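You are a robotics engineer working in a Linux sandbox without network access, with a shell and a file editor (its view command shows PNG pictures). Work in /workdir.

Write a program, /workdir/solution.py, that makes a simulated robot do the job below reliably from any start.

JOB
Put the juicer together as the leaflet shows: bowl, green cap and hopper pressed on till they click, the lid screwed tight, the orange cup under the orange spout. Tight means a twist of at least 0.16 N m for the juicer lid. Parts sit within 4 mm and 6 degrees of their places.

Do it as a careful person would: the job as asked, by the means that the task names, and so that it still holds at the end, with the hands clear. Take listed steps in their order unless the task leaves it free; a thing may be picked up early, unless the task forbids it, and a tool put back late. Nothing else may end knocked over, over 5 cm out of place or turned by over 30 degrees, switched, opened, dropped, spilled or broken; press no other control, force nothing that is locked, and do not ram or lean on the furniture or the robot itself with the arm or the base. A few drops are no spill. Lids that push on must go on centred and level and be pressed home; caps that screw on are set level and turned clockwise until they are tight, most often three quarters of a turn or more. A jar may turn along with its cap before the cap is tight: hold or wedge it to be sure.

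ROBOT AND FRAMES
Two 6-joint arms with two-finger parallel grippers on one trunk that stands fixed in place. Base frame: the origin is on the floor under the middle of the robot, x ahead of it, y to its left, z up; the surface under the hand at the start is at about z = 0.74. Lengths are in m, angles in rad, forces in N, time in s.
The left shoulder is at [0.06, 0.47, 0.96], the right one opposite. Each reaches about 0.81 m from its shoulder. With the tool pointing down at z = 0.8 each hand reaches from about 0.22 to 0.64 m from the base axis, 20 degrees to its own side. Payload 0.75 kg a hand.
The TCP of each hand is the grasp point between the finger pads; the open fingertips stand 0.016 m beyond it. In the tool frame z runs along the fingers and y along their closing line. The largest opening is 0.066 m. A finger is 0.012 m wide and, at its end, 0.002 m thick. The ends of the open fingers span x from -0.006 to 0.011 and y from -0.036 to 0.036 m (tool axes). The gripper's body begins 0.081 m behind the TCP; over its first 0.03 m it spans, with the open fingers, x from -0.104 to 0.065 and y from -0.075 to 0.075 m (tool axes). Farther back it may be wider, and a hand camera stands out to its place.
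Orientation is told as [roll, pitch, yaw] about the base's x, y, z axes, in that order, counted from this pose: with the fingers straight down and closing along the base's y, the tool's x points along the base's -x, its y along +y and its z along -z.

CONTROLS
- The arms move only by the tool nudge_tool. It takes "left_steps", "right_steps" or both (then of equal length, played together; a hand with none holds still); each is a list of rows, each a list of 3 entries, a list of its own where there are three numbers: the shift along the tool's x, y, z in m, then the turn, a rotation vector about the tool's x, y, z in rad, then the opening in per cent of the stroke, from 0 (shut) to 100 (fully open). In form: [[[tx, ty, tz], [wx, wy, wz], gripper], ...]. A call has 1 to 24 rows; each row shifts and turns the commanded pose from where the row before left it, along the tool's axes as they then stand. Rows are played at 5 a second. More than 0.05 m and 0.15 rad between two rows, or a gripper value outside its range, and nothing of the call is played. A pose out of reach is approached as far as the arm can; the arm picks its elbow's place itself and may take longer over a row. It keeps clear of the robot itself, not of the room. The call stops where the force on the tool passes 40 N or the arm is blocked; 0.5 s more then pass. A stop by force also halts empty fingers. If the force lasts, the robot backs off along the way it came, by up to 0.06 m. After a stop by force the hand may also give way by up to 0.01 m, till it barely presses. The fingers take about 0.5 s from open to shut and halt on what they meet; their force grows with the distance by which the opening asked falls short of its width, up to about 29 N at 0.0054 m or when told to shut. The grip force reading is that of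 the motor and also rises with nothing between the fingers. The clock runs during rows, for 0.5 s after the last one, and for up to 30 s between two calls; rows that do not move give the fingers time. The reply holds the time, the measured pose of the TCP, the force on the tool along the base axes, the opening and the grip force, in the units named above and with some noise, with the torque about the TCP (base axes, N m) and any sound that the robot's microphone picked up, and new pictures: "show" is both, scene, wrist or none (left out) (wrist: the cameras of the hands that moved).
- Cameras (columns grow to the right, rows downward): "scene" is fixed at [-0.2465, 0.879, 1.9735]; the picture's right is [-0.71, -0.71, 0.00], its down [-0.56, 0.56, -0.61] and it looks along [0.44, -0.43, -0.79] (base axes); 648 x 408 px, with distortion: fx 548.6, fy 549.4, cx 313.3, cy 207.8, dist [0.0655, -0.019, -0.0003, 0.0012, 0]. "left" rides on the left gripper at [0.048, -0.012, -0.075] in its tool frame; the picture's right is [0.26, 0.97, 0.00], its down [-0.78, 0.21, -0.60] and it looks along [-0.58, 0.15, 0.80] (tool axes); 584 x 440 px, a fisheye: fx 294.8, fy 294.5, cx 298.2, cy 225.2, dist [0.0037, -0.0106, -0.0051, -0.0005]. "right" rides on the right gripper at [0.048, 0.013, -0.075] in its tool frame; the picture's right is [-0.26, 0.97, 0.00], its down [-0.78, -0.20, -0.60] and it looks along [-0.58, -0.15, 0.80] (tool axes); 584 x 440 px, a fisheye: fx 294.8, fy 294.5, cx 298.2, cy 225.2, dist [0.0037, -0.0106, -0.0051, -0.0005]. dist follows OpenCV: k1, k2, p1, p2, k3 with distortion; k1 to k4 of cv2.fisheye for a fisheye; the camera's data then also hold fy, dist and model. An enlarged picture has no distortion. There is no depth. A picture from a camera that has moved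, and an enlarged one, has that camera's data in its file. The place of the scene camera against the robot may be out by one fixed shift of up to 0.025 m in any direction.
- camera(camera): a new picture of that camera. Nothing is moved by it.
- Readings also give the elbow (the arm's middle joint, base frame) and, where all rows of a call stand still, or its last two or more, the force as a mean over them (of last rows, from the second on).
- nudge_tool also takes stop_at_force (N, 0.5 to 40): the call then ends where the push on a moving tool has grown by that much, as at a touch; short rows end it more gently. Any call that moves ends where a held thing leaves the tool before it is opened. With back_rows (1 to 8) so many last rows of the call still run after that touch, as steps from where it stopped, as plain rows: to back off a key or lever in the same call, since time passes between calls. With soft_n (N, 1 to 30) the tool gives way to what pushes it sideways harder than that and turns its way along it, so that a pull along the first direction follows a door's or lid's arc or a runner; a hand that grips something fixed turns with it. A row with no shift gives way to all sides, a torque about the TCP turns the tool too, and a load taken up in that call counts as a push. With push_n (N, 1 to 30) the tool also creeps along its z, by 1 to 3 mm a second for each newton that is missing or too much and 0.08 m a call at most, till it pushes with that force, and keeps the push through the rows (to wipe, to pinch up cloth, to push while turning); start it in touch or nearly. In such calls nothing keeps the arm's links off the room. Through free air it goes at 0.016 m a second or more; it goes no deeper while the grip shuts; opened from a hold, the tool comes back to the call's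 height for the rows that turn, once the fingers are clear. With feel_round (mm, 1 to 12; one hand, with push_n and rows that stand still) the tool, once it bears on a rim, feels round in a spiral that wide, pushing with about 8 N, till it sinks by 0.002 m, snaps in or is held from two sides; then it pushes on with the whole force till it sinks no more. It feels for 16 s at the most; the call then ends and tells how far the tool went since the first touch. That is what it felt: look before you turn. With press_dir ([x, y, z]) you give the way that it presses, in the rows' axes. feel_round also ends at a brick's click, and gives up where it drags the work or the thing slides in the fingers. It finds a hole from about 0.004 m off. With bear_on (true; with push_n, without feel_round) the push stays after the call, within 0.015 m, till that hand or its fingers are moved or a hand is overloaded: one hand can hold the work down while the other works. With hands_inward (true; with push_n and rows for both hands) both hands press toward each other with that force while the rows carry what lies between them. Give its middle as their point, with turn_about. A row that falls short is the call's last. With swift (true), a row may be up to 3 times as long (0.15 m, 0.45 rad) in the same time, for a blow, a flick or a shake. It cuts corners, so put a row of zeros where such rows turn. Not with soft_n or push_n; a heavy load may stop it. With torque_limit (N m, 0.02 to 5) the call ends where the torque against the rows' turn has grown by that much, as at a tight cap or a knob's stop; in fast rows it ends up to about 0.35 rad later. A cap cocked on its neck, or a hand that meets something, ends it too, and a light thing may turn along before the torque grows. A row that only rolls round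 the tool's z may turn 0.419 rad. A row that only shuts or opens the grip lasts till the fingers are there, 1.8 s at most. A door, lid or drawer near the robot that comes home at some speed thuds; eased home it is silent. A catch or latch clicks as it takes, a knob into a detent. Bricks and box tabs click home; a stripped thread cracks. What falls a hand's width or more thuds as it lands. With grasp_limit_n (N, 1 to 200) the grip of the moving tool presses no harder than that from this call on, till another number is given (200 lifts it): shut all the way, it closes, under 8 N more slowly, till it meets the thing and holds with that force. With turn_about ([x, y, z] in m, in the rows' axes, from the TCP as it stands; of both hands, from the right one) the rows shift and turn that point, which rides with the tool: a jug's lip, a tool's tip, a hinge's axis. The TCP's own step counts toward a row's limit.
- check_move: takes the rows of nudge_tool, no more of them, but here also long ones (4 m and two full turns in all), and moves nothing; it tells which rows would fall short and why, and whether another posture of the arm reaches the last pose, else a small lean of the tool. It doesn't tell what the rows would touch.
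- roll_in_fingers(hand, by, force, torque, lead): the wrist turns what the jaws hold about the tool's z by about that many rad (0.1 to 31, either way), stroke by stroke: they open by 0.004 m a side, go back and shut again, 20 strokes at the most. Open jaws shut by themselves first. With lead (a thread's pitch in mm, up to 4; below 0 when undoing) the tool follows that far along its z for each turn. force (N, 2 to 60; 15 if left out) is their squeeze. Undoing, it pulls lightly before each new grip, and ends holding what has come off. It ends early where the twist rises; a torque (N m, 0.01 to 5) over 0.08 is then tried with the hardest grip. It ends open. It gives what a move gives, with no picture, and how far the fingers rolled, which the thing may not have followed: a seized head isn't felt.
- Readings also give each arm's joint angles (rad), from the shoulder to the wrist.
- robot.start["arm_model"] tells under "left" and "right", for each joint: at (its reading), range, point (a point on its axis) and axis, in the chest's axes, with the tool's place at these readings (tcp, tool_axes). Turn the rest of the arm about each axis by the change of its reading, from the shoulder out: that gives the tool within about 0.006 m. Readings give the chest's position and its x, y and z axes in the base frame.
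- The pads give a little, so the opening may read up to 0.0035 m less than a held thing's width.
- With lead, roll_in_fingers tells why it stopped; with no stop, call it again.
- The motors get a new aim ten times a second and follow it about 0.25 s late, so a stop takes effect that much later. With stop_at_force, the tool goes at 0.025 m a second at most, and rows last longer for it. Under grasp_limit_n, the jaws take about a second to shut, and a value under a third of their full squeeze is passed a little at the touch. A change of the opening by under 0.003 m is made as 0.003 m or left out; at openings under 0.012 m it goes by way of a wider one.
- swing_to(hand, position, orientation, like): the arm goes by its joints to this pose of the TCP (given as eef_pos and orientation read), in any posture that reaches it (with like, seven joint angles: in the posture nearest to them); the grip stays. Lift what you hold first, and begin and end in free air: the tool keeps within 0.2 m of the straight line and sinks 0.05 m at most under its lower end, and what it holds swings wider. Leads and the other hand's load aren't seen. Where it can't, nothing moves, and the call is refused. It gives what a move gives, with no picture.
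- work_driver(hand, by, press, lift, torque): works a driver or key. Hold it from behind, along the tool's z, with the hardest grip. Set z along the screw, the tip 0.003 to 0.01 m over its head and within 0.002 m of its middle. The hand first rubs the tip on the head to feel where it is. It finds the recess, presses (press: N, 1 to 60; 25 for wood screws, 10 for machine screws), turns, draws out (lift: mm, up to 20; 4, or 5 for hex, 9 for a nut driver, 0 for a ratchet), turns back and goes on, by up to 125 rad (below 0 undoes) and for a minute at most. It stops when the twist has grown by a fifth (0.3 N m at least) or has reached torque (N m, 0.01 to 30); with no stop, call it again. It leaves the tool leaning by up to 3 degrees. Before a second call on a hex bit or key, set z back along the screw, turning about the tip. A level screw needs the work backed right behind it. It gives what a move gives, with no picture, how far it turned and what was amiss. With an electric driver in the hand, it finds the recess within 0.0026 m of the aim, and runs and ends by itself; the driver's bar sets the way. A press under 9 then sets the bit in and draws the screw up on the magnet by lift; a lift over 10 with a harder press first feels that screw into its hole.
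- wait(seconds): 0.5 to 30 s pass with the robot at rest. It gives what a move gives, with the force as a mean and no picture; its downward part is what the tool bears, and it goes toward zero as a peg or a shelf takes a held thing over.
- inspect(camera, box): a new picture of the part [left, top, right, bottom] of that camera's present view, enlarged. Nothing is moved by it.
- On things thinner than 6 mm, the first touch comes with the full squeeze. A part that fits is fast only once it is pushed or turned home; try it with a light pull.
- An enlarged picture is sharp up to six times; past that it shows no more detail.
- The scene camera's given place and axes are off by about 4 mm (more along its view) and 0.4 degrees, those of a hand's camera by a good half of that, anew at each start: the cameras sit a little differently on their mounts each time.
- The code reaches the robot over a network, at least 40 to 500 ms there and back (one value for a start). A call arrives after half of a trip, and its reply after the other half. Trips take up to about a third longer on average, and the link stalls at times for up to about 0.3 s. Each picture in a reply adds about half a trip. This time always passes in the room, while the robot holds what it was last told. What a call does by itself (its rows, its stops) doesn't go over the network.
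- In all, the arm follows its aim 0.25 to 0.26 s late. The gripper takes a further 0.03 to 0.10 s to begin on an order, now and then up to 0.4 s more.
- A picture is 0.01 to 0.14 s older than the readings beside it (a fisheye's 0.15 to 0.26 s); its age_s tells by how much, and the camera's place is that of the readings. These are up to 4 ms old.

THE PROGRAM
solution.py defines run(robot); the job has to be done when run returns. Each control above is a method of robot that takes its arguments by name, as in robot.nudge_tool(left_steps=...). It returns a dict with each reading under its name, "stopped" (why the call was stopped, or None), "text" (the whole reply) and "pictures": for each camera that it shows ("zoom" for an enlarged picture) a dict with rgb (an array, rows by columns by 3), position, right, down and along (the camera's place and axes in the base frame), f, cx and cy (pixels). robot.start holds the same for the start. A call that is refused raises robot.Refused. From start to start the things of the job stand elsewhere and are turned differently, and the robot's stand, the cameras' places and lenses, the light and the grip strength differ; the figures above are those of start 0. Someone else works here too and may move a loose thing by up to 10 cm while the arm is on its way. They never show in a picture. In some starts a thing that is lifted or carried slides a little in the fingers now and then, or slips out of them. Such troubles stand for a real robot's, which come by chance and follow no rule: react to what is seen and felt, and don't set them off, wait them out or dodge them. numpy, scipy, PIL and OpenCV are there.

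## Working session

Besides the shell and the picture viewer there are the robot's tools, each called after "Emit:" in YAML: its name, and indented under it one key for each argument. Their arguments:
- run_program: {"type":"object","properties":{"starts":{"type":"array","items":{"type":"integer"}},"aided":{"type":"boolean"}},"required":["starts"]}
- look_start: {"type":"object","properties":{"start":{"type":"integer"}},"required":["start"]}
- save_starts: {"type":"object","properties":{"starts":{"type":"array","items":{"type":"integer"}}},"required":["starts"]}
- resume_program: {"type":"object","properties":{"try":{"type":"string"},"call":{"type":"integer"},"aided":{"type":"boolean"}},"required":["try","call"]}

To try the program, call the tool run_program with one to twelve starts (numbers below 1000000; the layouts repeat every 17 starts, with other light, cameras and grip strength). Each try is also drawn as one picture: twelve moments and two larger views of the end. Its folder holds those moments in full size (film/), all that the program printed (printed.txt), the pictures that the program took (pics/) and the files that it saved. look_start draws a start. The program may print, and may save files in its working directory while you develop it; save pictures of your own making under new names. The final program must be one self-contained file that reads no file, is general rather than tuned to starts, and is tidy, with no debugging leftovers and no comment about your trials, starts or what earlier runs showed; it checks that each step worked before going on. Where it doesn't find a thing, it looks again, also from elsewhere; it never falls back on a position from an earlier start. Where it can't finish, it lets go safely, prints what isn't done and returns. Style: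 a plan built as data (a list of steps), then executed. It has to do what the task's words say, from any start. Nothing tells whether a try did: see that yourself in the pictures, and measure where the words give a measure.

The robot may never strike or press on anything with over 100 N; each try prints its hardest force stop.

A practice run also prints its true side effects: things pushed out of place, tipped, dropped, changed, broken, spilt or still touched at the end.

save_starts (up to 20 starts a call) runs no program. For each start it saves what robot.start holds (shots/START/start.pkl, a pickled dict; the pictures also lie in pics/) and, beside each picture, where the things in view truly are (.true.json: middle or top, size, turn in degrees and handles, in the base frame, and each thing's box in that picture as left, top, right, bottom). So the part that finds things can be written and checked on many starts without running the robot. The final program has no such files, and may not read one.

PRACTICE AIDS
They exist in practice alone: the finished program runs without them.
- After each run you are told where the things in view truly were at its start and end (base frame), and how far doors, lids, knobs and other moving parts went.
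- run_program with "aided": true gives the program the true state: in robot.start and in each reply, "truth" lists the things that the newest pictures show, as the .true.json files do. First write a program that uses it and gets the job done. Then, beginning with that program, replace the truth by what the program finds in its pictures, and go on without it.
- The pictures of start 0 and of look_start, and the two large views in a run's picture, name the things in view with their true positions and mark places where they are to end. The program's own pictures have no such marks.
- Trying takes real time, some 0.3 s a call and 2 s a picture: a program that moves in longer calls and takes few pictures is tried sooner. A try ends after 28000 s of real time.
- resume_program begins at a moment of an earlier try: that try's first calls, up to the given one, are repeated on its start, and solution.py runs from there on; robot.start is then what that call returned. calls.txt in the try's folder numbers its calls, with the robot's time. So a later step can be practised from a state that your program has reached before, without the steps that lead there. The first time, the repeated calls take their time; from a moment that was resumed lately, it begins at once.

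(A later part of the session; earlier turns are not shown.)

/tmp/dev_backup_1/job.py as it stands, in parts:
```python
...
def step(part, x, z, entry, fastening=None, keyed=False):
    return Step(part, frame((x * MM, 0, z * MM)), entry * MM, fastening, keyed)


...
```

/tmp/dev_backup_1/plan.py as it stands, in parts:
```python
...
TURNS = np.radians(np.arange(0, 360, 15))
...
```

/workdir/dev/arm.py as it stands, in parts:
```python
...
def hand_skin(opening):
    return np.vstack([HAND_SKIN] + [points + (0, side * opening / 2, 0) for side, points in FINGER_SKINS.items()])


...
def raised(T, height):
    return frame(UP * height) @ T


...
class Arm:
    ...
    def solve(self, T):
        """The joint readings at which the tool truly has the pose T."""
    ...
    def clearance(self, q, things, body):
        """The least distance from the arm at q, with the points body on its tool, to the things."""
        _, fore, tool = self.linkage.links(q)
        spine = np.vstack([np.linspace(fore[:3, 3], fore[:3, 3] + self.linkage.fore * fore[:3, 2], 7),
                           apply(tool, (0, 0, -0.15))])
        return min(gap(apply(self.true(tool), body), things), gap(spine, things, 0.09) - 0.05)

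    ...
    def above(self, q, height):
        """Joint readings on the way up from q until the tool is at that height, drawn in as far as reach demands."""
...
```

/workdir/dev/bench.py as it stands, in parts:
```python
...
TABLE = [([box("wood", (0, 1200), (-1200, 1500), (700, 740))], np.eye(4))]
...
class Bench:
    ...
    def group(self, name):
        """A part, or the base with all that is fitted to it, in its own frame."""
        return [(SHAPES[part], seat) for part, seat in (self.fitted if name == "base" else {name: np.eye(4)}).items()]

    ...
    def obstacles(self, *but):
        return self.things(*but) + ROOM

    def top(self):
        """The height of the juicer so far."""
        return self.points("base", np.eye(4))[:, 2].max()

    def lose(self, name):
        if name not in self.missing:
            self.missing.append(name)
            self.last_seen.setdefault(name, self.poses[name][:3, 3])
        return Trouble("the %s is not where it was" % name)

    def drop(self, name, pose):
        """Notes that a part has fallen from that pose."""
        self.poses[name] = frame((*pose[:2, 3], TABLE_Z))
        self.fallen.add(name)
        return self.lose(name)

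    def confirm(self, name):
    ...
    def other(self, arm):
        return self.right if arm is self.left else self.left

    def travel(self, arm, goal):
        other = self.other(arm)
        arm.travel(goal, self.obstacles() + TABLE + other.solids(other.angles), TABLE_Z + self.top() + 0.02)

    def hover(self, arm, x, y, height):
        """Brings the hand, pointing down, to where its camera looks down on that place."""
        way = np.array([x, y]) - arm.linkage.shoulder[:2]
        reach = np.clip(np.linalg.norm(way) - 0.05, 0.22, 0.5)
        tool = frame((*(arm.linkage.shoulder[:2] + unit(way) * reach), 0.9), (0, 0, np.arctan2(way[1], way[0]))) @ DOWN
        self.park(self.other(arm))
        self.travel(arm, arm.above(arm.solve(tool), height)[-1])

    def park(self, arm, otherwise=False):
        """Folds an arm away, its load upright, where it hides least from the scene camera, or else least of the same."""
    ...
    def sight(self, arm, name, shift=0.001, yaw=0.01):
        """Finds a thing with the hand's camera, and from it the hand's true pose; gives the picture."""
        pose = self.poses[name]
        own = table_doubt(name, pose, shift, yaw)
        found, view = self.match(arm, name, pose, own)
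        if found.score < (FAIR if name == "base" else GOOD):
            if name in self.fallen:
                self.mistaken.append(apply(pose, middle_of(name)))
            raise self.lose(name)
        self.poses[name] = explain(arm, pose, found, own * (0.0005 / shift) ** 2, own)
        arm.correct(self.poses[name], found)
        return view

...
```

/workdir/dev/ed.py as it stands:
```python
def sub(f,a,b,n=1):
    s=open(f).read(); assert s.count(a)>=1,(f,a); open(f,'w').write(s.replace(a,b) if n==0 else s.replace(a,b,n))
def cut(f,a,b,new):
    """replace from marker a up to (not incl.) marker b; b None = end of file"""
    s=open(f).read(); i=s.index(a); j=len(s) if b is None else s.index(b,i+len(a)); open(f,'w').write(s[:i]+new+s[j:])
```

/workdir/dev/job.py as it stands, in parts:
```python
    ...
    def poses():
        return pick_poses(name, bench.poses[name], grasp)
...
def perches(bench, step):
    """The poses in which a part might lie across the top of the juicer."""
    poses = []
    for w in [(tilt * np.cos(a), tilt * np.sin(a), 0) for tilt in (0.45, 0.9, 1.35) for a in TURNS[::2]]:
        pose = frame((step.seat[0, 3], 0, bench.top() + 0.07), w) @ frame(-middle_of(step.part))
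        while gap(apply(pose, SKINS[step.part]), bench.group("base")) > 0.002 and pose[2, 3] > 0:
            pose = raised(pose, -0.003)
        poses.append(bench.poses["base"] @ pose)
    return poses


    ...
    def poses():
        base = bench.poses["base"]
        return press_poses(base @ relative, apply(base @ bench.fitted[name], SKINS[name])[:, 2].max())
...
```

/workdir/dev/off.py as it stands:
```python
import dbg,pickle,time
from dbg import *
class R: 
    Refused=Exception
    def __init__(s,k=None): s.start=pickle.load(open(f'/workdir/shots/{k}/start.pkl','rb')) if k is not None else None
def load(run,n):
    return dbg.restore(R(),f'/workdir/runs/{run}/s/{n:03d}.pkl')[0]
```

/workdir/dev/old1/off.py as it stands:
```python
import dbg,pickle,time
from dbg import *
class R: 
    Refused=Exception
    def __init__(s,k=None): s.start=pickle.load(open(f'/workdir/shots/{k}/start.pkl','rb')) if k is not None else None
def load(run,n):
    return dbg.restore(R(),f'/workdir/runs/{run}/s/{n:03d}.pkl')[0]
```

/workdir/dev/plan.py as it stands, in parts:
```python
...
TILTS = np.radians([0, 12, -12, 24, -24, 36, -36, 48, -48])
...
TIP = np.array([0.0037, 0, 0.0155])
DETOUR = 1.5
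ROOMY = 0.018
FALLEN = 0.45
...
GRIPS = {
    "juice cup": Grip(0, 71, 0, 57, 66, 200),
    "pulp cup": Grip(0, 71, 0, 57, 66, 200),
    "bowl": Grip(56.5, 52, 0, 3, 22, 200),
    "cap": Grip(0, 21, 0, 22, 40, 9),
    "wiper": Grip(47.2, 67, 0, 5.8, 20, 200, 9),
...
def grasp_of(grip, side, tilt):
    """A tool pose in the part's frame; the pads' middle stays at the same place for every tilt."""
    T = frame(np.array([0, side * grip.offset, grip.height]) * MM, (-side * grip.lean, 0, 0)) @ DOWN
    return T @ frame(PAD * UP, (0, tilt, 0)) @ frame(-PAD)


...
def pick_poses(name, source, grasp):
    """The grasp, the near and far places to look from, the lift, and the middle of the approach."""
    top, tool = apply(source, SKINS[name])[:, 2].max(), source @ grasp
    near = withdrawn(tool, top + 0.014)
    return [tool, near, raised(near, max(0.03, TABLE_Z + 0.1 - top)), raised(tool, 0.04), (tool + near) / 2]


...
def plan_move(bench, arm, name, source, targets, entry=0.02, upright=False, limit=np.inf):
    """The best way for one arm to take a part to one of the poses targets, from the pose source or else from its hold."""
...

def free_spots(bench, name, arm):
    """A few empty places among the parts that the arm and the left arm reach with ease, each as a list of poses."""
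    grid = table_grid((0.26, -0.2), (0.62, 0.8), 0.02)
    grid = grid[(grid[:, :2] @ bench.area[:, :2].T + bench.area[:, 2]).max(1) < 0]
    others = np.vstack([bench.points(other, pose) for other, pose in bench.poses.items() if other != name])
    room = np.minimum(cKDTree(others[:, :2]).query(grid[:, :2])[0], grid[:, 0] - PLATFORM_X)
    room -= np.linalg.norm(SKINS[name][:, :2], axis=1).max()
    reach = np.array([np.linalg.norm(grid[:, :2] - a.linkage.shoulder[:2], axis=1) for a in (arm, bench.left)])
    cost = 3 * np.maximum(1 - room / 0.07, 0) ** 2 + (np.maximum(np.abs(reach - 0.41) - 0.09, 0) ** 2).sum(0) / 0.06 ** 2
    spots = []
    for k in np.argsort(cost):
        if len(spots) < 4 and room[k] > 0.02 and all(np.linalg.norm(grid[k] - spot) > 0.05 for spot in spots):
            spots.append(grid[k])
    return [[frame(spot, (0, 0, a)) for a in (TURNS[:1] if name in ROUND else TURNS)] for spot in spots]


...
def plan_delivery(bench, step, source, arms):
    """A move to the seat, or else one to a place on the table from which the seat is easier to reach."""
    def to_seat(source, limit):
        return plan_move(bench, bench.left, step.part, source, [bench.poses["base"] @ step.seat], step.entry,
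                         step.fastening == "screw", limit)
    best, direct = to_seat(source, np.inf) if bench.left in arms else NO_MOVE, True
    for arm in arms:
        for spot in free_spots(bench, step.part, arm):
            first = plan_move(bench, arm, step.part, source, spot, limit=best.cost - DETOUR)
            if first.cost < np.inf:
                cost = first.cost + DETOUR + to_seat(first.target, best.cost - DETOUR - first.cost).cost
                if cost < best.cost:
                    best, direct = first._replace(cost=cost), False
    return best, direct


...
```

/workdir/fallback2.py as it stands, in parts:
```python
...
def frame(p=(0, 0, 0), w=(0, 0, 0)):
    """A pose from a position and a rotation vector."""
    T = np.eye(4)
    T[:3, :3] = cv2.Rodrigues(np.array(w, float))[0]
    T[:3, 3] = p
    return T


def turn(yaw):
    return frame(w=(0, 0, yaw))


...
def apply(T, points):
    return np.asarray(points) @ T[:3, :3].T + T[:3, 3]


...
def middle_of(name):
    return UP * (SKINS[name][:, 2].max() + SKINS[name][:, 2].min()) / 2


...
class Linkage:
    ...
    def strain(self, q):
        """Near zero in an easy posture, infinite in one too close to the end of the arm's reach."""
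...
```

```bash
cd /workdir/runs/058_start83; grep -m3 "== cap" log.txt; grep -m1 "scan.*missing \[\]" log.txt | cut -c1-250; cd /workdir/dev; n=$(grep -m1 "== cap" ../runs/058_start83/log.txt | awk '{print $4}'); cat > t_cap.py <<E
from off import *
import plan as PL
b=load('058_start83',$n); step=PLAN[3]; src=b.poses['cap']
print({n:np.round(T[:2,3]*1000) for n,T in b.poses.items()})
for arm in b.arms:
    for spot in free_spots(b,'cap',arm):
        first=plan_move(b,arm,'cap',src,spot)
        sec=plan_move(b,b.left,'cap',spot[0],[b.poses['base']@step.seat],step.entry)
        print(arm.hand,spot[0][:2,3]*1000,first.cost,sec.cost)
grip=GRIPS['cap']; things=b.obstacles('cap'); body=hand_skin(0.04)
for arm in b.arms:
  for tilt in TILTS:
    res=[]
    for a in TURNS:
        P=pick_poses('cap',src,turn(a)@grasp_of(grip,1,tilt)); s=max(arm.linkage.strain(arm.solve(T)) for T in P)
        if s<np.inf: res.append((round(min(arm.clearance(arm.solve(T),things,body) for T in P)*1000,1),round(min(arm.clearance(arm.solve(T),TABLE,body) for T in P)*1000,1),round(s,1)))
    print(arm.hand,round(np.degrees(tilt)),[tuple(map(float,r)) for r in sorted(res,reverse=True)[:3]])
E
python t_cap.py
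```

```text
== cap call 175 t=328.3
== cap call 175 t=328.3
== cap call 178 t=337.4
  scan [21 t=9.0] cpu 11.5 missing [] base [2, -5] 1d bowl [2, -4] 0d lid [2, -5] wipe [1, -5] stra [5, -5] hopp [3, -5] juic [1, -5] auge [2, -4] cap [3, -4] push [2, -5] pulp [4, -6]
{'base': array([344., 102.]), 'lid': array([489., 348.]), 'wiper': array([523., 562.]), 'strainer': array([ 615., -159.]), 'hopper': array([ 506., -343.]), 'auger': array([324., -55.]), 'cap': array([ 335., -158.]), 'pusher': array([ 416., -219.]), 'leaflet': array([696., 134.])}
left [360. 280.] inf 2.0073476448832857
left [400. 480.] inf 2.0470057182003716
left [300. 260.] inf 2.200387559061379
left [340. 340.] inf 2.174867349532054
right [380. -20.] 5.262929509641821 inf
right [ 280. -100.] 3.0273863408225807 inf
right [420. -60.] 2.0630940556126123 inf
right [440.  -0.] 3.376514456419473 inf
left 0 []
left 12 []
left -12 []
left 24 []
left -24 []
left 36 [(-10.1, 4.8, 1.0), (-10.5, 4.8, 1.1), (-11.1, 4.8, 1.1)]
left -36 [(1.8, 2.8, 0.8), (-13.6, 2.8, 0.9), (-18.3, 2.8, 0.9)]
left 48 [(-30.6, -0.6, 1.1), (-32.6, -0.6, 1.6), (-46.9, -0.6, 1.1)]
left -48 [(-10.6, 2.4, 1.5), (-19.1, 2.4, 1.1), (-27.5, 2.4, 1.1)]
right 0 [(28.0, 5.8, 0.1), (26.9, 5.8, 0.2), (25.9, 5.8, 0.1)]
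right 12 [(25.9, 5.3, 0.1), (21.7, 5.3, 0.1), (19.5, 5.3, 0.0)]
right -12 [(29.0, 4.6, 0.3), (21.2, 4.6, 0.1), (20.1, 4.6, 0.1)]
right 24 [(13.0, 4.9, 0.0), (12.4, 4.9, 0.0), (12.1, 4.9, 1.1)]
right -24 [(17.5, 3.6, 0.3), (16.2, 3.6, 0.9), (14.4, 3.6, 0.1)]
right 36 [(4.8, 4.8, 0.9), (4.2, 4.8, 0.4), (0.2, 4.8, 0.5)]
right -36 [(6.5, 2.8, 1.0), (6.4, 2.8, 1.1), (2.6, 2.8, 0.3)]
right 48 [(9.9, -0.6, 0.5), (3.8, -0.6, 1.1), (-2.9, -0.6, 0.8)]
right -48 [(8.1, 2.4, 1.1), (-0.7, 2.4, 0.6), (-4.1, 2.4, 0.4)]
```

```bash
cd /workdir/dev; cat > t_map.py <<'E'
from off import *
import sys
b=load('058_start83',175); name='cap'; step=PLAN[3]; src=b.poses[name]
print('    '+''.join(f'{x:11d}' for x in range(260,640,40)))
for y in list(range(-160,41,40))[int(sys.argv[1])::2]:
    row=''
    for x in range(260,640,40):
        T=frame((x/1000,y/1000,TABLE_Z))
        room=gap(apply(T,SKINS[name]),b.obstacles(name),0.09)
        if room<0.02: row+='          .'; continue
        c=plan_move(b,b.left,name,T,[b.poses['base']@step.seat],step.entry,limit=14).cost
        r=plan_move(b,b.right,name,src,[T],limit=14).cost if c<np.inf else np.nan
        row+=f' {c:5.1f}/{r:4.1f}'
    print(f'{y:4d}'+row,flush=True)
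print(b.area)
E
export OMP_NUM_THREADS=1; (timeout 500 python t_map.py 0 > /tmp/m0 & timeout 500 python t_map.py 1 >/tmp/m1; wait); head -4 /tmp/m0; sed -n 2,20p /tmp/m1
```

```text
            260        300        340        380        420        460        500        540        580        620
-160   inf/ nan   6.0/ 1.9  11.1/ 1.9   inf/ nan   inf/ nan   inf/ nan   inf/ nan   inf/ nan          .          .
 -80   5.1/ 4.2          .          .   inf/ nan   6.4/ 1.9   inf/ nan   inf/ nan   inf/ nan          .          .
   0          .          .          .          .          .   7.3/ 3.4   6.8/ 4.1   inf/ nan          .          .
-120   inf/ nan   inf/ nan   inf/ nan   inf/ nan   inf/ nan   inf/ nan   inf/ nan   inf/ nan          .          .
 -40   4.9/ 4.2          .          .   7.2/ 3.6   5.9/ 2.3   5.0/ 2.7   inf/ nan   inf/ nan          .          .
  40          .          .          .          .          .          .          .   inf/ nan          .          .
[[-0.5  0.9 -0.3]
 [ 1.   0.1 -0.6]
 [-1.  -0.   0.3]
 [ 0.9 -0.5 -0.6]
 [-0.3 -1.  -0.2]]
```

```bash
cd /workdir/dev; cat t_plan.py; ls /workdir/shots | tr '\n' ' '; cd ../runs/058_start80; awk '/STAGED drop of lid/{f=1} f' log.txt | grep -v "\] seek \|review\|\] look_on\|check_hold" | cut -c1-170 | head -32
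```

```text
from off import *
import plan,sys
def footprint(n,P): return apply(P,SKINS[n])[:,:2]
def make(k,v):
    rng=np.random.default_rng(k*100+v); L=layout(k)
    if 'leaflet' not in L:
        while True:
            P=frame((rng.uniform(.69,.78),L['base'][1,3]+rng.uniform(-.06,.12),.74),(0,0,np.radians(rng.uniform(-98,-84))))
            if all(cKDTree(footprint('leaflet',P)).query(footprint(n,Q))[0].min()>0.02 for n,Q in L.items()): break
        L['leaflet']=P
    what=''
    while v:
        n=rng.choice([m for m in L if m!='leaflet']+['base']*5); a=rng.uniform(0,7); d=rng.uniform(.03,.1)
        P=frame((d*np.cos(a),d*np.sin(a),0))@L[n]@turn(rng.uniform(-.15,.15))
        f=footprint(n,P)
        if f[:,0].min()>.205 and all(cKDTree(footprint(m,Q)).query(f)[0].min()>0.015 for m,Q in L.items() if m!=n):
            L[n]=P; what=f'{n}->{(P[:2,3]*1000).round()}'; break
    b=Bench(R(k)); b.poses=dict(L); b.missing=[]
    b.area=ConvexHull([p[:2,3] for n,p in L.items() if n!='leaflet']).equations
    return b,what
def sim(b):
    out=[]
    for st in PLAN:
        s=''
        try:
            for _ in range(4):
                m,direct=plan_route(b,st,None); t=np.degrees(np.arctan2(-m.grasp[2,0],-m.grasp[2,2]))
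                s+=m.arm.hand[0].upper()+(f'{t:.0f}' if abs(t)>1 else '')+(f'({m.cost:.1f})' if m.cost>2 else '')
                if direct: break
                b.poses[st.part]=m.target
            else: s+='LOOP'
            seat=inv(b.poses['base'])@m.target
        except Trouble: s+='FAIL'; seat=st.seat
        del b.poses[st.part]; b.fitted[st.part]=seat
        if st.part in PRESSES:
            try: plan_press(b,st.part)
            except Trouble: s+='NOPRESS'
        out.append(st.part[:2]+':'+s)
    return ' '.join(out)
if __name__=='__main__':
    for v in map(int,sys.argv[1].split(',')):
        for k in range(17):
            b,what=make(k,v); t=time.time(); print(k,v,what,sim(b),f'{time.time()-t:.0f}s',flush=True)
0 1 10 11 12 13 14 15 16 2 3 4 5 6 7 8 9 !! TROUBLE lid STAGED drop of lid over the seat, 11 mm aside
   [436] sight base 0.51 n=1869 d=[9.9 3.6 0.7] [-0.1 -0.8  0.9]
  look_on_juicer [437 t=700.9] cpu 20.9 {'lying': np.True_} None
  recover [437 t=700.9] cpu 20.9 
== lid call 437 t=700.9
  seek [443 t=730.8] cpu 1.4 lid False merit 0.00 score 0.00 share 0.00
  seek [449 t=730.8] cpu 4.1 lid True merit 0.00 score 0.00 share 0.00
  scan [449 t=730.8] cpu 5.7 missing ['lid'] lid [33, 6, -154] tilt 0/33
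   TRUTH lid [0.41, 0.242, 0.947] -> [0.451, 0.24, 0.942] yaw -64.0->-76.0 tilt 0
   [450 t=742.8] {} heard: pop
   [451] sight base 0.44 n=1816 d=[-2.7 -1.7 -0.8] [-0.1  1.1 -1.4]
  seek [452 t=742.8] cpu 0.3 lid False merit 0.00 score 0.00 share 0.00
  seek [452 t=742.8] cpu 3.7 lid True merit 0.00 score 0.00 share 0.00
  scan [452 t=742.8] cpu 4.2 missing ['lid'] lid [-8, 8]
  seek [454 t=752.5] cpu 0.1 lid False merit 0.00 score 0.00 share 0.00
  seek [460 t=752.5] cpu 3.9 lid True merit 0.11 score 0.54 share 1.00
  scan [460 t=752.5] cpu 4.2 missing ['lid'] lid [-269, 9, -156] tilt 100/0
   [462] sight hopper 0.87 n=400 d=[ 2.7 -3.6  1.6] [-0.2  0.1  0. ]
  seek [463 t=760.9] cpu 0.3 lid False merit 0.00 score 0.00 share 0.00
  seek [464 t=760.9] cpu 4.7 lid True merit 0.00 score 0.00 share 0.00
  scan [464 t=760.9] cpu 5.2 missing ['lid'] lid [-269, 9, -156] tilt 100/0
   [466] sight base 0.50 n=2091 d=[-2.6  3.8 -0.9] [ 0.1 -0.1  0.8]
  seek [469 t=769.4] cpu 1.2 lid False merit 0.00 score 0.00 share 0.00
  seek [472 t=769.4] cpu 4.5 lid True merit 0.26 score 0.71 share 0.88
  scan [472 t=769.4] cpu 5.9 missing ['lid'] lid [-249, 4, -158] tilt 78/0
   [474] sight hopper 0.86 n=398 d=[ -8.9 -11.3   1.5] [-0.2  0.2 -1. ]
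  seek [475 t=779.9] cpu 0.3 lid False merit 0.00 score 0.00 share 0.00
  seek [476 t=779.9] cpu 4.9 lid True merit 0.00 score 0.00 share 0.00
  scan [476 t=779.9] cpu 5.3 missing ['lid'] lid [-249, 4, -158] tilt 78/0
   [479] sight hopper 0.80 n=586 d=[-2.7 -4.3 -0.8] [-0.7  0.8  0.1]
  seek [482 t=793.6] cpu 1.3 lid False merit 0.00 score 0.00 share 0.00
  seek [490 t=793.6] cpu 7.8 lid True merit 0.11 score 0.63 share 0.27
```

```bash
cd /workdir/dev; python - <<'E'
from ed import *
# mistakes are counted whenever a fallen part is lost again
sub('bench.py','''            if name in self.fallen:
                self.mistaken.append(apply(pose, middle_of(name)))
''','')
sub('bench.py','''            self.last_seen.setdefault(name, self.poses[name][:3, 3])
''','''            self.last_seen.setdefault(name, self.poses[name][:3, 3])
            if name in self.fallen:
                self.mistaken.append(apply(self.poses[name], middle_of(name)))
''')
sub('bench.py','''        self.fallen.add(name)
        return self.lose(name)
''','''        trouble = self.lose(name)
        self.fallen.add(name)
        return trouble
''')
sub('bench.py','''    def lose(self, name):
''','''    def roof(self):
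        """How high the juicer reaches, with a lost part that may have fallen on it."""
        return TABLE_Z + self.top() + 0.09 * bool(self.fallen.intersection(self.missing))

    def lose(self, name):
''')
sub('bench.py','TABLE_Z + self.top() + 0.02)','self.roof() + 0.02)')
sub('bench.py','''        self.park(self.other(arm))
        self.travel(arm, arm.above(''','''        if self.anchored and np.linalg.norm((tool - self.poses["base"])[:2, 3]) < 0.14:
            height = max(height, self.roof() + 0.04)
        self.park(self.other(arm))
        self.travel(arm, arm.above(''')
cut('job.py','    for w in [(tilt * np.cos(a)','        while gap(','''    for tilt, centre in [(0.5, np.zeros(3))] + [(tilt, middle_of(step.part)) for tilt in (0.6, 0.95, 1.35)]:
        for a in TURNS[::2]:
            pose = frame(UP * (bench.top() + 0.07), (tilt * np.cos(a), tilt * np.sin(a), 0)) @ frame(-centre)
''')
sub('job.py','''        while gap(apply(pose, SKINS[step.part]), bench.group("base")) > 0.002 and pose[2, 3] > 0:
            pose = raised(pose, -0.003)
        poses.append(bench.poses["base"] @ pose)
''','''            while gap(apply(pose, SKINS[step.part]), bench.group("base")) > 0.002 and pose[2, 3] > 0:
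                pose = raised(pose, -0.003)
            poses.append(bench.poses["base"] @ pose)
''')
sub('plan.py','def free_spots(bench, name, arm):\n    """A few empty places','def free_spots(bench, name, arm, count=4):\n    """The best empty places')
sub('plan.py','len(spots) < 4 and room[k] > 0.02 and all(np.linalg.norm(grid[k] - spot) > 0.05 for','len(spots) < count and room[k] > 0.02 and all(np.linalg.norm(grid[k] - spot) > 0.039 for')
cut('plan.py','''    for arm in arms:
        for spot in free_spots(bench, step.part, arm):''','    return best, direct','''    for rank, spots in enumerate(zip(*[free_spots(bench, step.part, arm, 20) for arm in arms])):
        if best.cost < EASY + rank / 2 and rank >= 4:
            break
        for arm, spot in zip(arms, spots):
            first = plan_move(bench, arm, step.part, source, spot, limit=best.cost - DETOUR)
            if first.cost < np.inf:
                cost = first.cost + DETOUR + to_seat(first.target, best.cost - DETOUR - first.cost).cost
                if cost < best.cost:
                    best, direct = first._replace(cost=cost), False
''')
sub('plan.py','DETOUR = 1.5\n','DETOUR, EASY = 1.5, 6\n')
E
export OMP_NUM_THREADS=1; (timeout 570 python t_plan.py 0 > /tmp/p0 & timeout 570 python t_plan.py 1 >/tmp/p1; wait); cat /tmp/p0 /tmp/p1 | cut -c1-200
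```

```text
0 0  ju:L12 pu:L12 bo:L ca:R(5.8)L12(2.5) wi:L-12(3.3) st:L-24(4.9) au:L12 li:L ho:R(5.3)L(2.3) pu:RL12 23s
1 0  ju:L12 pu:RL bo:L ca:R(5.9)L(2.1) wi:L-12(3.0) st:L(3.4) au:L24 li:L ho:R(4.2)L pu:L12 17s
2 0  ju:R(2.0)L12 pu:RL bo:L ca:L(4.6) wi:L(2.3) st:R(4.8)L(3.2) au:RL12 li:L ho:R(6.5)L12(3.7) pu:L12 24s
3 0  ju:L24 pu:L-12 bo:L ca:L(2.1) wi:L(2.3) st:L(3.2) au:L li:L ho:R(4.2)L pu:L 16s
4 0  ju:L pu:L12 bo:L ca:R(5.6)L(2.1) wi:L(2.3) st:L-24(5.2) au:L li:L ho:R(4.4)L pu:L12 16s
5 0  ju:L pu:R12L bo:L ca:L(2.2) wi:L-12(2.9) st:L(3.8) au:L12 li:L ho:R(4.5)L pu:R12L 15s
6 0  ju:L-12 pu:RL bo:L ca:R(6.2)L(2.6) wi:L(2.5) st:L(3.3) au:L li:L ho:R(6.5)L12(3.2) pu:L24 25s
7 0  ju:L12 pu:RL bo:L ca:L12(2.7) wi:L(2.5) st:L24(4.7) au:L24(2.9) li:L ho:R(6.1)L24(3.4) pu:L12 20s
8 0  ju:L pu:L12 bo:L ca:FAIL wi:L(2.3) st:L(3.2) au:RL li:L ho:L(2.2) pu:L12 11s
9 0  ju:RL12 pu:RL12 bo:L ca:L(2.1) wi:L(2.5) st:R12(5.3)L(3.2) au:L12 li:L ho:R(4.5)L12 pu:R12(2.2)L12 19s
10 0  ju:RL pu:RL bo:L ca:R(5.4)L(2.0) wi:L(2.3) st:R(5.0)L(3.2) au:L24 li:L ho:R(5.1)L(2.3) pu:L12 25s
11 0  ju:L12 pu:RL bo:L ca:L-24(3.7) wi:L-12(3.4) st:L-12(4.3) au:L li:L ho:R(4.2)L pu:L 17s
12 0  ju:RL pu:RL bo:L ca:R(5.8)L(2.1) wi:L(2.3) st:L(3.4) au:R12(2.0)L li:L ho:R(4.5)L pu:RL 20s
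13 0  ju:L pu:L24 bo:L ca:L12(3.1) wi:L(2.3) st:L(3.5) au:L li:L ho:R(4.5)L pu:L 13s
14 0  ju:RL pu:RL bo:L ca:L wi:L(2.3) st:L(3.2) au:L li:L ho:R(4.1)L pu:L36(2.3) 13s
15 0  ju:R(2.1)L12 pu:R(2.2)L12 bo:L ca:R(9.1)L24(5.4) wi:L(2.3) st:R(5.1)L(3.4) au:L12 li:L ho:R(6.1)L(3.1) pu:RL12 34s
16 0  ju:L24 pu:RL bo:L ca:L12(2.8) wi:L(2.3) st:R(4.9)L(3.2) au:L li:L ho:R(6.1)L(3.3) pu:L12 26s
0 1 base->[495. 149.] ju:L24 pu:L12 bo:L ca:R(6.6)L24(3.3) wi:L-12(3.4) st:R-12(5.7)L(3.2) au:L12 li:L ho:R(5.7)L(2.8) pu:R(2.5)L24 29s
1 1 pusher->[400. 111.] ju:L12 pu:RL bo:L ca:L-36(5.3) wi:L-12(3.0) st:L(3.4) au:L24 li:L ho:R(4.9)L pu:L 16s
2 1 base->[402.  34.] ju:R(3.6)L24 pu:RL bo:L ca:L-24(3.3) wi:L(2.3) st:R(5.0)L(3.4) au:RL12 li:FAIL ho:R(7.3)L12(4.6) pu:L24 28s
3 1 base->[376. 358.] ju:L24 pu:L bo:L ca:L(2.1) wi:L(2.3) st:L(3.2) au:L li:L ho:R(4.2)L pu:L 16s
4 1 cap->[ 501. -206.] ju:L pu:L12 bo:L ca:R(5.6)L(2.1) wi:L(2.3) st:L-24(5.2) au:L li:L ho:R(4.4)L pu:L12 17s
5 1 pusher->[372. -95.] ju:L pu:RL bo:L ca:L(2.2) wi:L-12(2.9) st:L(3.8) au:L12 li:L ho:R(5.3)L pu:L24 15s
6 1 base->[466. 194.] ju:L12 pu:RL12 bo:L ca:R(6.2)L(2.6) wi:L(2.5) st:L12(3.8) au:L li:L ho:R(4.6)L pu:L24 23s
7 1 pusher->[322. 115.] ju:L12 pu:RL bo:L ca:L12(2.7) wi:L(2.5) st:L24(4.7) au:L24(2.9) li:L ho:R(5.0)L12(2.3) pu:L12 20s
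8 1 auger->[ 524. -199.] ju:L pu:L12 bo:L ca:FAIL wi:L(2.3) st:L(3.2) au:RL li:L ho:L(2.2) pu:L12 11s
9 1 auger->[372. -62.] ju:R12L12 pu:R12L bo:L ca:L(2.1) wi:L(2.5) st:R12(5.3)L(3.2) au:L12 li:L ho:R(4.5)L12 pu:R12(2.2)L12 20s
10 1 wiper->[505. 762.] ju:RL pu:RL bo:L ca:R(5.4)L(2.0) wi:L(2.3) st:R(5.0)L(3.2) au:L24 li:L ho:R(5.1)L(2.3) pu:L12 25s
11 1 wiper->[716. 792.] ju:L12 pu:RL bo:L ca:L-24(3.7) wi:FAIL st:L-12(4.3) au:L li:L ho:R(4.2)L pu:L 17s
12 1 hopper->[ 548. -265.] ju:RL pu:RL bo:L ca:R(5.8)L(2.1) wi:L(2.3) st:L(3.4) au:R12(2.0)L li:L ho:R(4.5)L pu:RL 20s
13 1 pulp cup->[397. -42.] ju:L pu:L12 bo:L ca:L12(3.1) wi:L(2.3) st:L(3.5) au:L li:L ho:R(5.3)L(2.5) pu:L 15s
14 1 base->[391. 259.] ju:RL pu:RL bo:L ca:L-12(2.3) wi:L(2.3) st:L(3.2) au:L li:L ho:R(4.1)L pu:L36(2.3) 15s
15 1 base->[395. 137.] ju:R12L12 pu:R12(2.1)L12 bo:L ca:R(7.8)L(3.2) wi:L(2.3) st:R(4.9)L(3.2) au:L12 li:L ho:R(8.2)L(5.3) pu:RL12 31s
16 1 strainer->[ 578. -126.] ju:L24 pu:RL bo:L ca:L12(2.8) wi:L(2.3) st:R(4.8)L(3.2) au:L li:L ho:R(6.1)L(3.3) pu:L12 23s
```

```bash
cd /workdir/dev; grep -n "def plan_delivery" -A62 plan.py; grep -n "def free_spots" -A40 plan.py; cat t_plan.py
```

```text
158:def plan_delivery(bench, step, source, arms):
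159-    """A move to the seat, or else one to a place on the table from which the seat is easier to reach."""
160-    def to_seat(source, limit):
161-        return plan_move(bench, bench.left, step.part, source, [bench.poses["base"] @ step.seat], step.entry,
162-                         step.fastening == "screw", limit)
163-    best, direct = to_seat(source, np.inf) if bench.left in arms else NO_MOVE, True
164-    for rank, spots in enumerate(zip(*[free_spots(bench, step.part, arm, 20) for arm in arms])):
165-        if best.cost < EASY + rank / 2 and rank >= 4:
166-            break
167-        for arm, spot in zip(arms, spots):
168-            first = plan_move(bench, arm, step.part, source, spot, limit=best.cost - DETOUR)
169-            if first.cost < np.inf:
170-                cost = first.cost + DETOUR + to_seat(first.target, best.cost - DETOUR - first.cost).cost
171-                if cost < best.cost:
172-                    best, direct = first._replace(cost=cost), False
173-    return best, direct
174-
175-
176-def plan_righting(bench, name, source, arms):
177-    """A move that stands a fallen part up, or else lays it down, or leans it till it will tip, so that that gets easier."""
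178-    spots = {arm: sum(free_spots(bench, name, arm), []) for arm in arms}
179-    best = min((plan_move(bench, arm, name, source, spots[arm]) for arm in arms), key=cost_of)
180-    for tilt in (LYING[name], 100, TOPPLED[name]):
181-        for arm, spot in [(arm, spot) for arm in arms for spot in spots[arm]]:
182-            sides = sides_at(name, spot, tilt)
183-            if best.cost == np.inf and plan_move(bench, arm, name, source, sides).cost < np.inf:
184-                costs = [plan_move(bench, arm, name, side, [spot], limit=12).cost for side in sides_at(name, spot, LYING[name])]
185-                best = plan_move(bench, arm, name, source, [side for side, cost in zip(sides, costs) if cost <= min(costs) + 1])
186-    return best
187-
188-
189-def plan_route(bench, step, holder):
190-    """The next move for a step's part, and whether it ends at the seat."""
191-    name = step.part
192-    source, arms = (None, [holder]) if holder else (bench.poses[name], [bench.right, bench.left])
193-    askew = slope_of(holder.hold @ DOWN) > 0.9 or holder.manner != GRIPS[name] if holder else slope_of(source) > FALLEN
194-    move, direct = (NO_MOVE, False) if askew else plan_delivery(bench, step, source, arms)
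195-    if move.cost == np.inf and (askew or holder) and name in LYING:
196-        move, direct = plan_righting(bench, name, source, arms), False
197-    if move.cost == np.inf:
198-        if not holder:
199-            bench.lose(name)
200-        raise Trouble("no arm can bring the %s to its place" % name)
201-    return move, direct
202-
203-
204-def press_poses(tool, top):
205-    """Just over the touch, a little farther off, and clear of a part whose top is at that height."""
206-    near = raised(tool, 0.008)
207-    return [near, backed(near, 0.008), withdrawn(near, max(top + 0.015, tool[2, 3] + 0.015))]
208-
209-
210-def plan_press(bench, name):
211-    """The spot at which the fingertips best press on a fitted part, and the tool's pose there on the base."""
212-    base, pose = bench.poses["base"], bench.poses["base"] @ bench.fitted[name]
213-    others = placed([(SHAPES[part], seat) for part, seat in bench.fitted.items() if part != name], base)
214-    top = apply(pose, SKINS[name])[:, 2].max()
215-    best = (np.inf, None, None)
216-    for spot in PRESSES[name]:
217-        x, y, z, opening = np.multiply(spot, MM)
218-        for tilt in TILTS:
219-            cost = 4 * tilt ** 2 + 100 * np.hypot(x, y) + 3 * bench.pressed_in_vain.count(spot)
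220-            if cost < best[0]:
138:def free_spots(bench, name, arm, count=4):
139-    """The best empty places among the parts that the arm and the left arm reach with ease, each as a list of poses."""
140-    grid = table_grid((0.26, -0.2), (0.62, 0.8), 0.02)
141-    grid = grid[(grid[:, :2] @ bench.area[:, :2].T + bench.area[:, 2]).max(1) < 0]
142-    others = np.vstack([bench.points(other, pose) for other, pose in bench.poses.items() if other != name])
143-    room = np.minimum(cKDTree(others[:, :2]).query(grid[:, :2])[0], grid[:, 0] - PLATFORM_X)
144-    room -= np.linalg.norm(SKINS[name][:, :2], axis=1).max()
145-    reach = np.array([np.linalg.norm(grid[:, :2] - a.linkage.shoulder[:2], axis=1) for a in (arm, bench.left)])
146-    cost = 3 * np.maximum(1 - room / 0.07, 0) ** 2 + (np.maximum(np.abs(reach - 0.41) - 0.09, 0) ** 2).sum(0) / 0.06 ** 2
147-    spots = []
148-    for k in np.argsort(cost):
149-        if len(spots) < count and room[k] > 0.02 and all(np.linalg.norm(grid[k] - spot) > 0.039 for spot in spots):
150-            spots.append(grid[k])
151-    return [[frame(spot, (0, 0, a)) for a in (TURNS[:1] if name in ROUND else TURNS)] for spot in spots]
152-
153-
154-def sides_at(name, spot, tilt):
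155-    return [spot @ turn(a) @ on_side(name, np.radians(tilt)) for a in TURNS[::3]]
156-
157-
158-def plan_delivery(bench, step, source, arms):
159-    """A move to the seat, or else one to a place on the table from which the seat is easier to reach."""
160-    def to_seat(source, limit):
161-        return plan_move(bench, bench.left, step.part, source, [bench.poses["base"] @ step.seat], step.entry,
162-                         step.fastening == "screw", limit)
163-    best, direct = to_seat(source, np.inf) if bench.left in arms else NO_MOVE, True
164-    for rank, spots in enumerate(zip(*[free_spots(bench, step.part, arm, 20) for arm in arms])):
165-        if best.cost < EASY + rank / 2 and rank >= 4:
166-            break
167-        for arm, spot in zip(arms, spots):
168-            first = plan_move(bench, arm, step.part, source, spot, limit=best.cost - DETOUR)
169-            if first.cost < np.inf:
170-                cost = first.cost + DETOUR + to_seat(first.target, best.cost - DETOUR - first.cost).cost
171-                if cost < best.cost:
172-                    best, direct = first._replace(cost=cost), False
173-    return best, direct
174-
175-
176-def plan_righting(bench, name, source, arms):
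177-    """A move that stands a fallen part up, or else lays it down, or leans it till it will tip, so that that gets easier."""
178-    spots = {arm: sum(free_spots(bench, name, arm), []) for arm in arms}
from off import *
import plan,sys
def footprint(n,P): return apply(P,SKINS[n])[:,:2]
def make(k,v):
    rng=np.random.default_rng(k*100+v); L=layout(k)
    if 'leaflet' not in L:
        while True:
            P=frame((rng.uniform(.69,.78),L['base'][1,3]+rng.uniform(-.06,.12),.74),(0,0,np.radians(rng.uniform(-98,-84))))
            if all(cKDTree(footprint('leaflet',P)).query(footprint(n,Q))[0].min()>0.02 for n,Q in L.items()): break
        L['leaflet']=P
    what=''
    while v:
        n=rng.choice([m for m in L if m!='leaflet']+['base']*5); a=rng.uniform(0,7); d=rng.uniform(.03,.1)
        P=frame((d*np.cos(a),d*np.sin(a),0))@L[n]@turn(rng.uniform(-.15,.15))
        f=footprint(n,P)
        if f[:,0].min()>.205 and all(cKDTree(footprint(m,Q)).query(f)[0].min()>0.015 for m,Q in L.items() if m!=n):
            L[n]=P; what=f'{n}->{(P[:2,3]*1000).round()}'; break
    b=Bench(R(k)); b.poses=dict(L); b.missing=[]
    b.area=ConvexHull([p[:2,3] for n,p in L.items() if n!='leaflet']).equations
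    return b,what
def sim(b):
    out=[]
    for st in PLAN:
        s=''
        try:
            for _ in range(4):
                m,direct=plan_route(b,st,None); t=np.degrees(np.arctan2(-m.grasp[2,0],-m.grasp[2,2]))
                s+=m.arm.hand[0].upper()+(f'{t:.0f}' if abs(t)>1 else '')+(f'({m.cost:.1f})' if m.cost>2 else '')
                if direct: break
                b.poses[st.part]=m.target
            else: s+='LOOP'
            seat=inv(b.poses['base'])@m.target
        except Trouble: s+='FAIL'; seat=st.seat
        del b.poses[st.part]; b.fitted[st.part]=seat
        if st.part in PRESSES:
            try: plan_press(b,st.part)
            except Trouble: s+='NOPRESS'
        out.append(st.part[:2]+':'+s)
    return ' '.join(out)
if __name__=='__main__':
    for v in map(int,sys.argv[1].split(',')):
        for k in range(17):
            b,what=make(k,v); t=time.time(); print(k,v,what,sim(b),f'{time.time()-t:.0f}s',flush=True)
```

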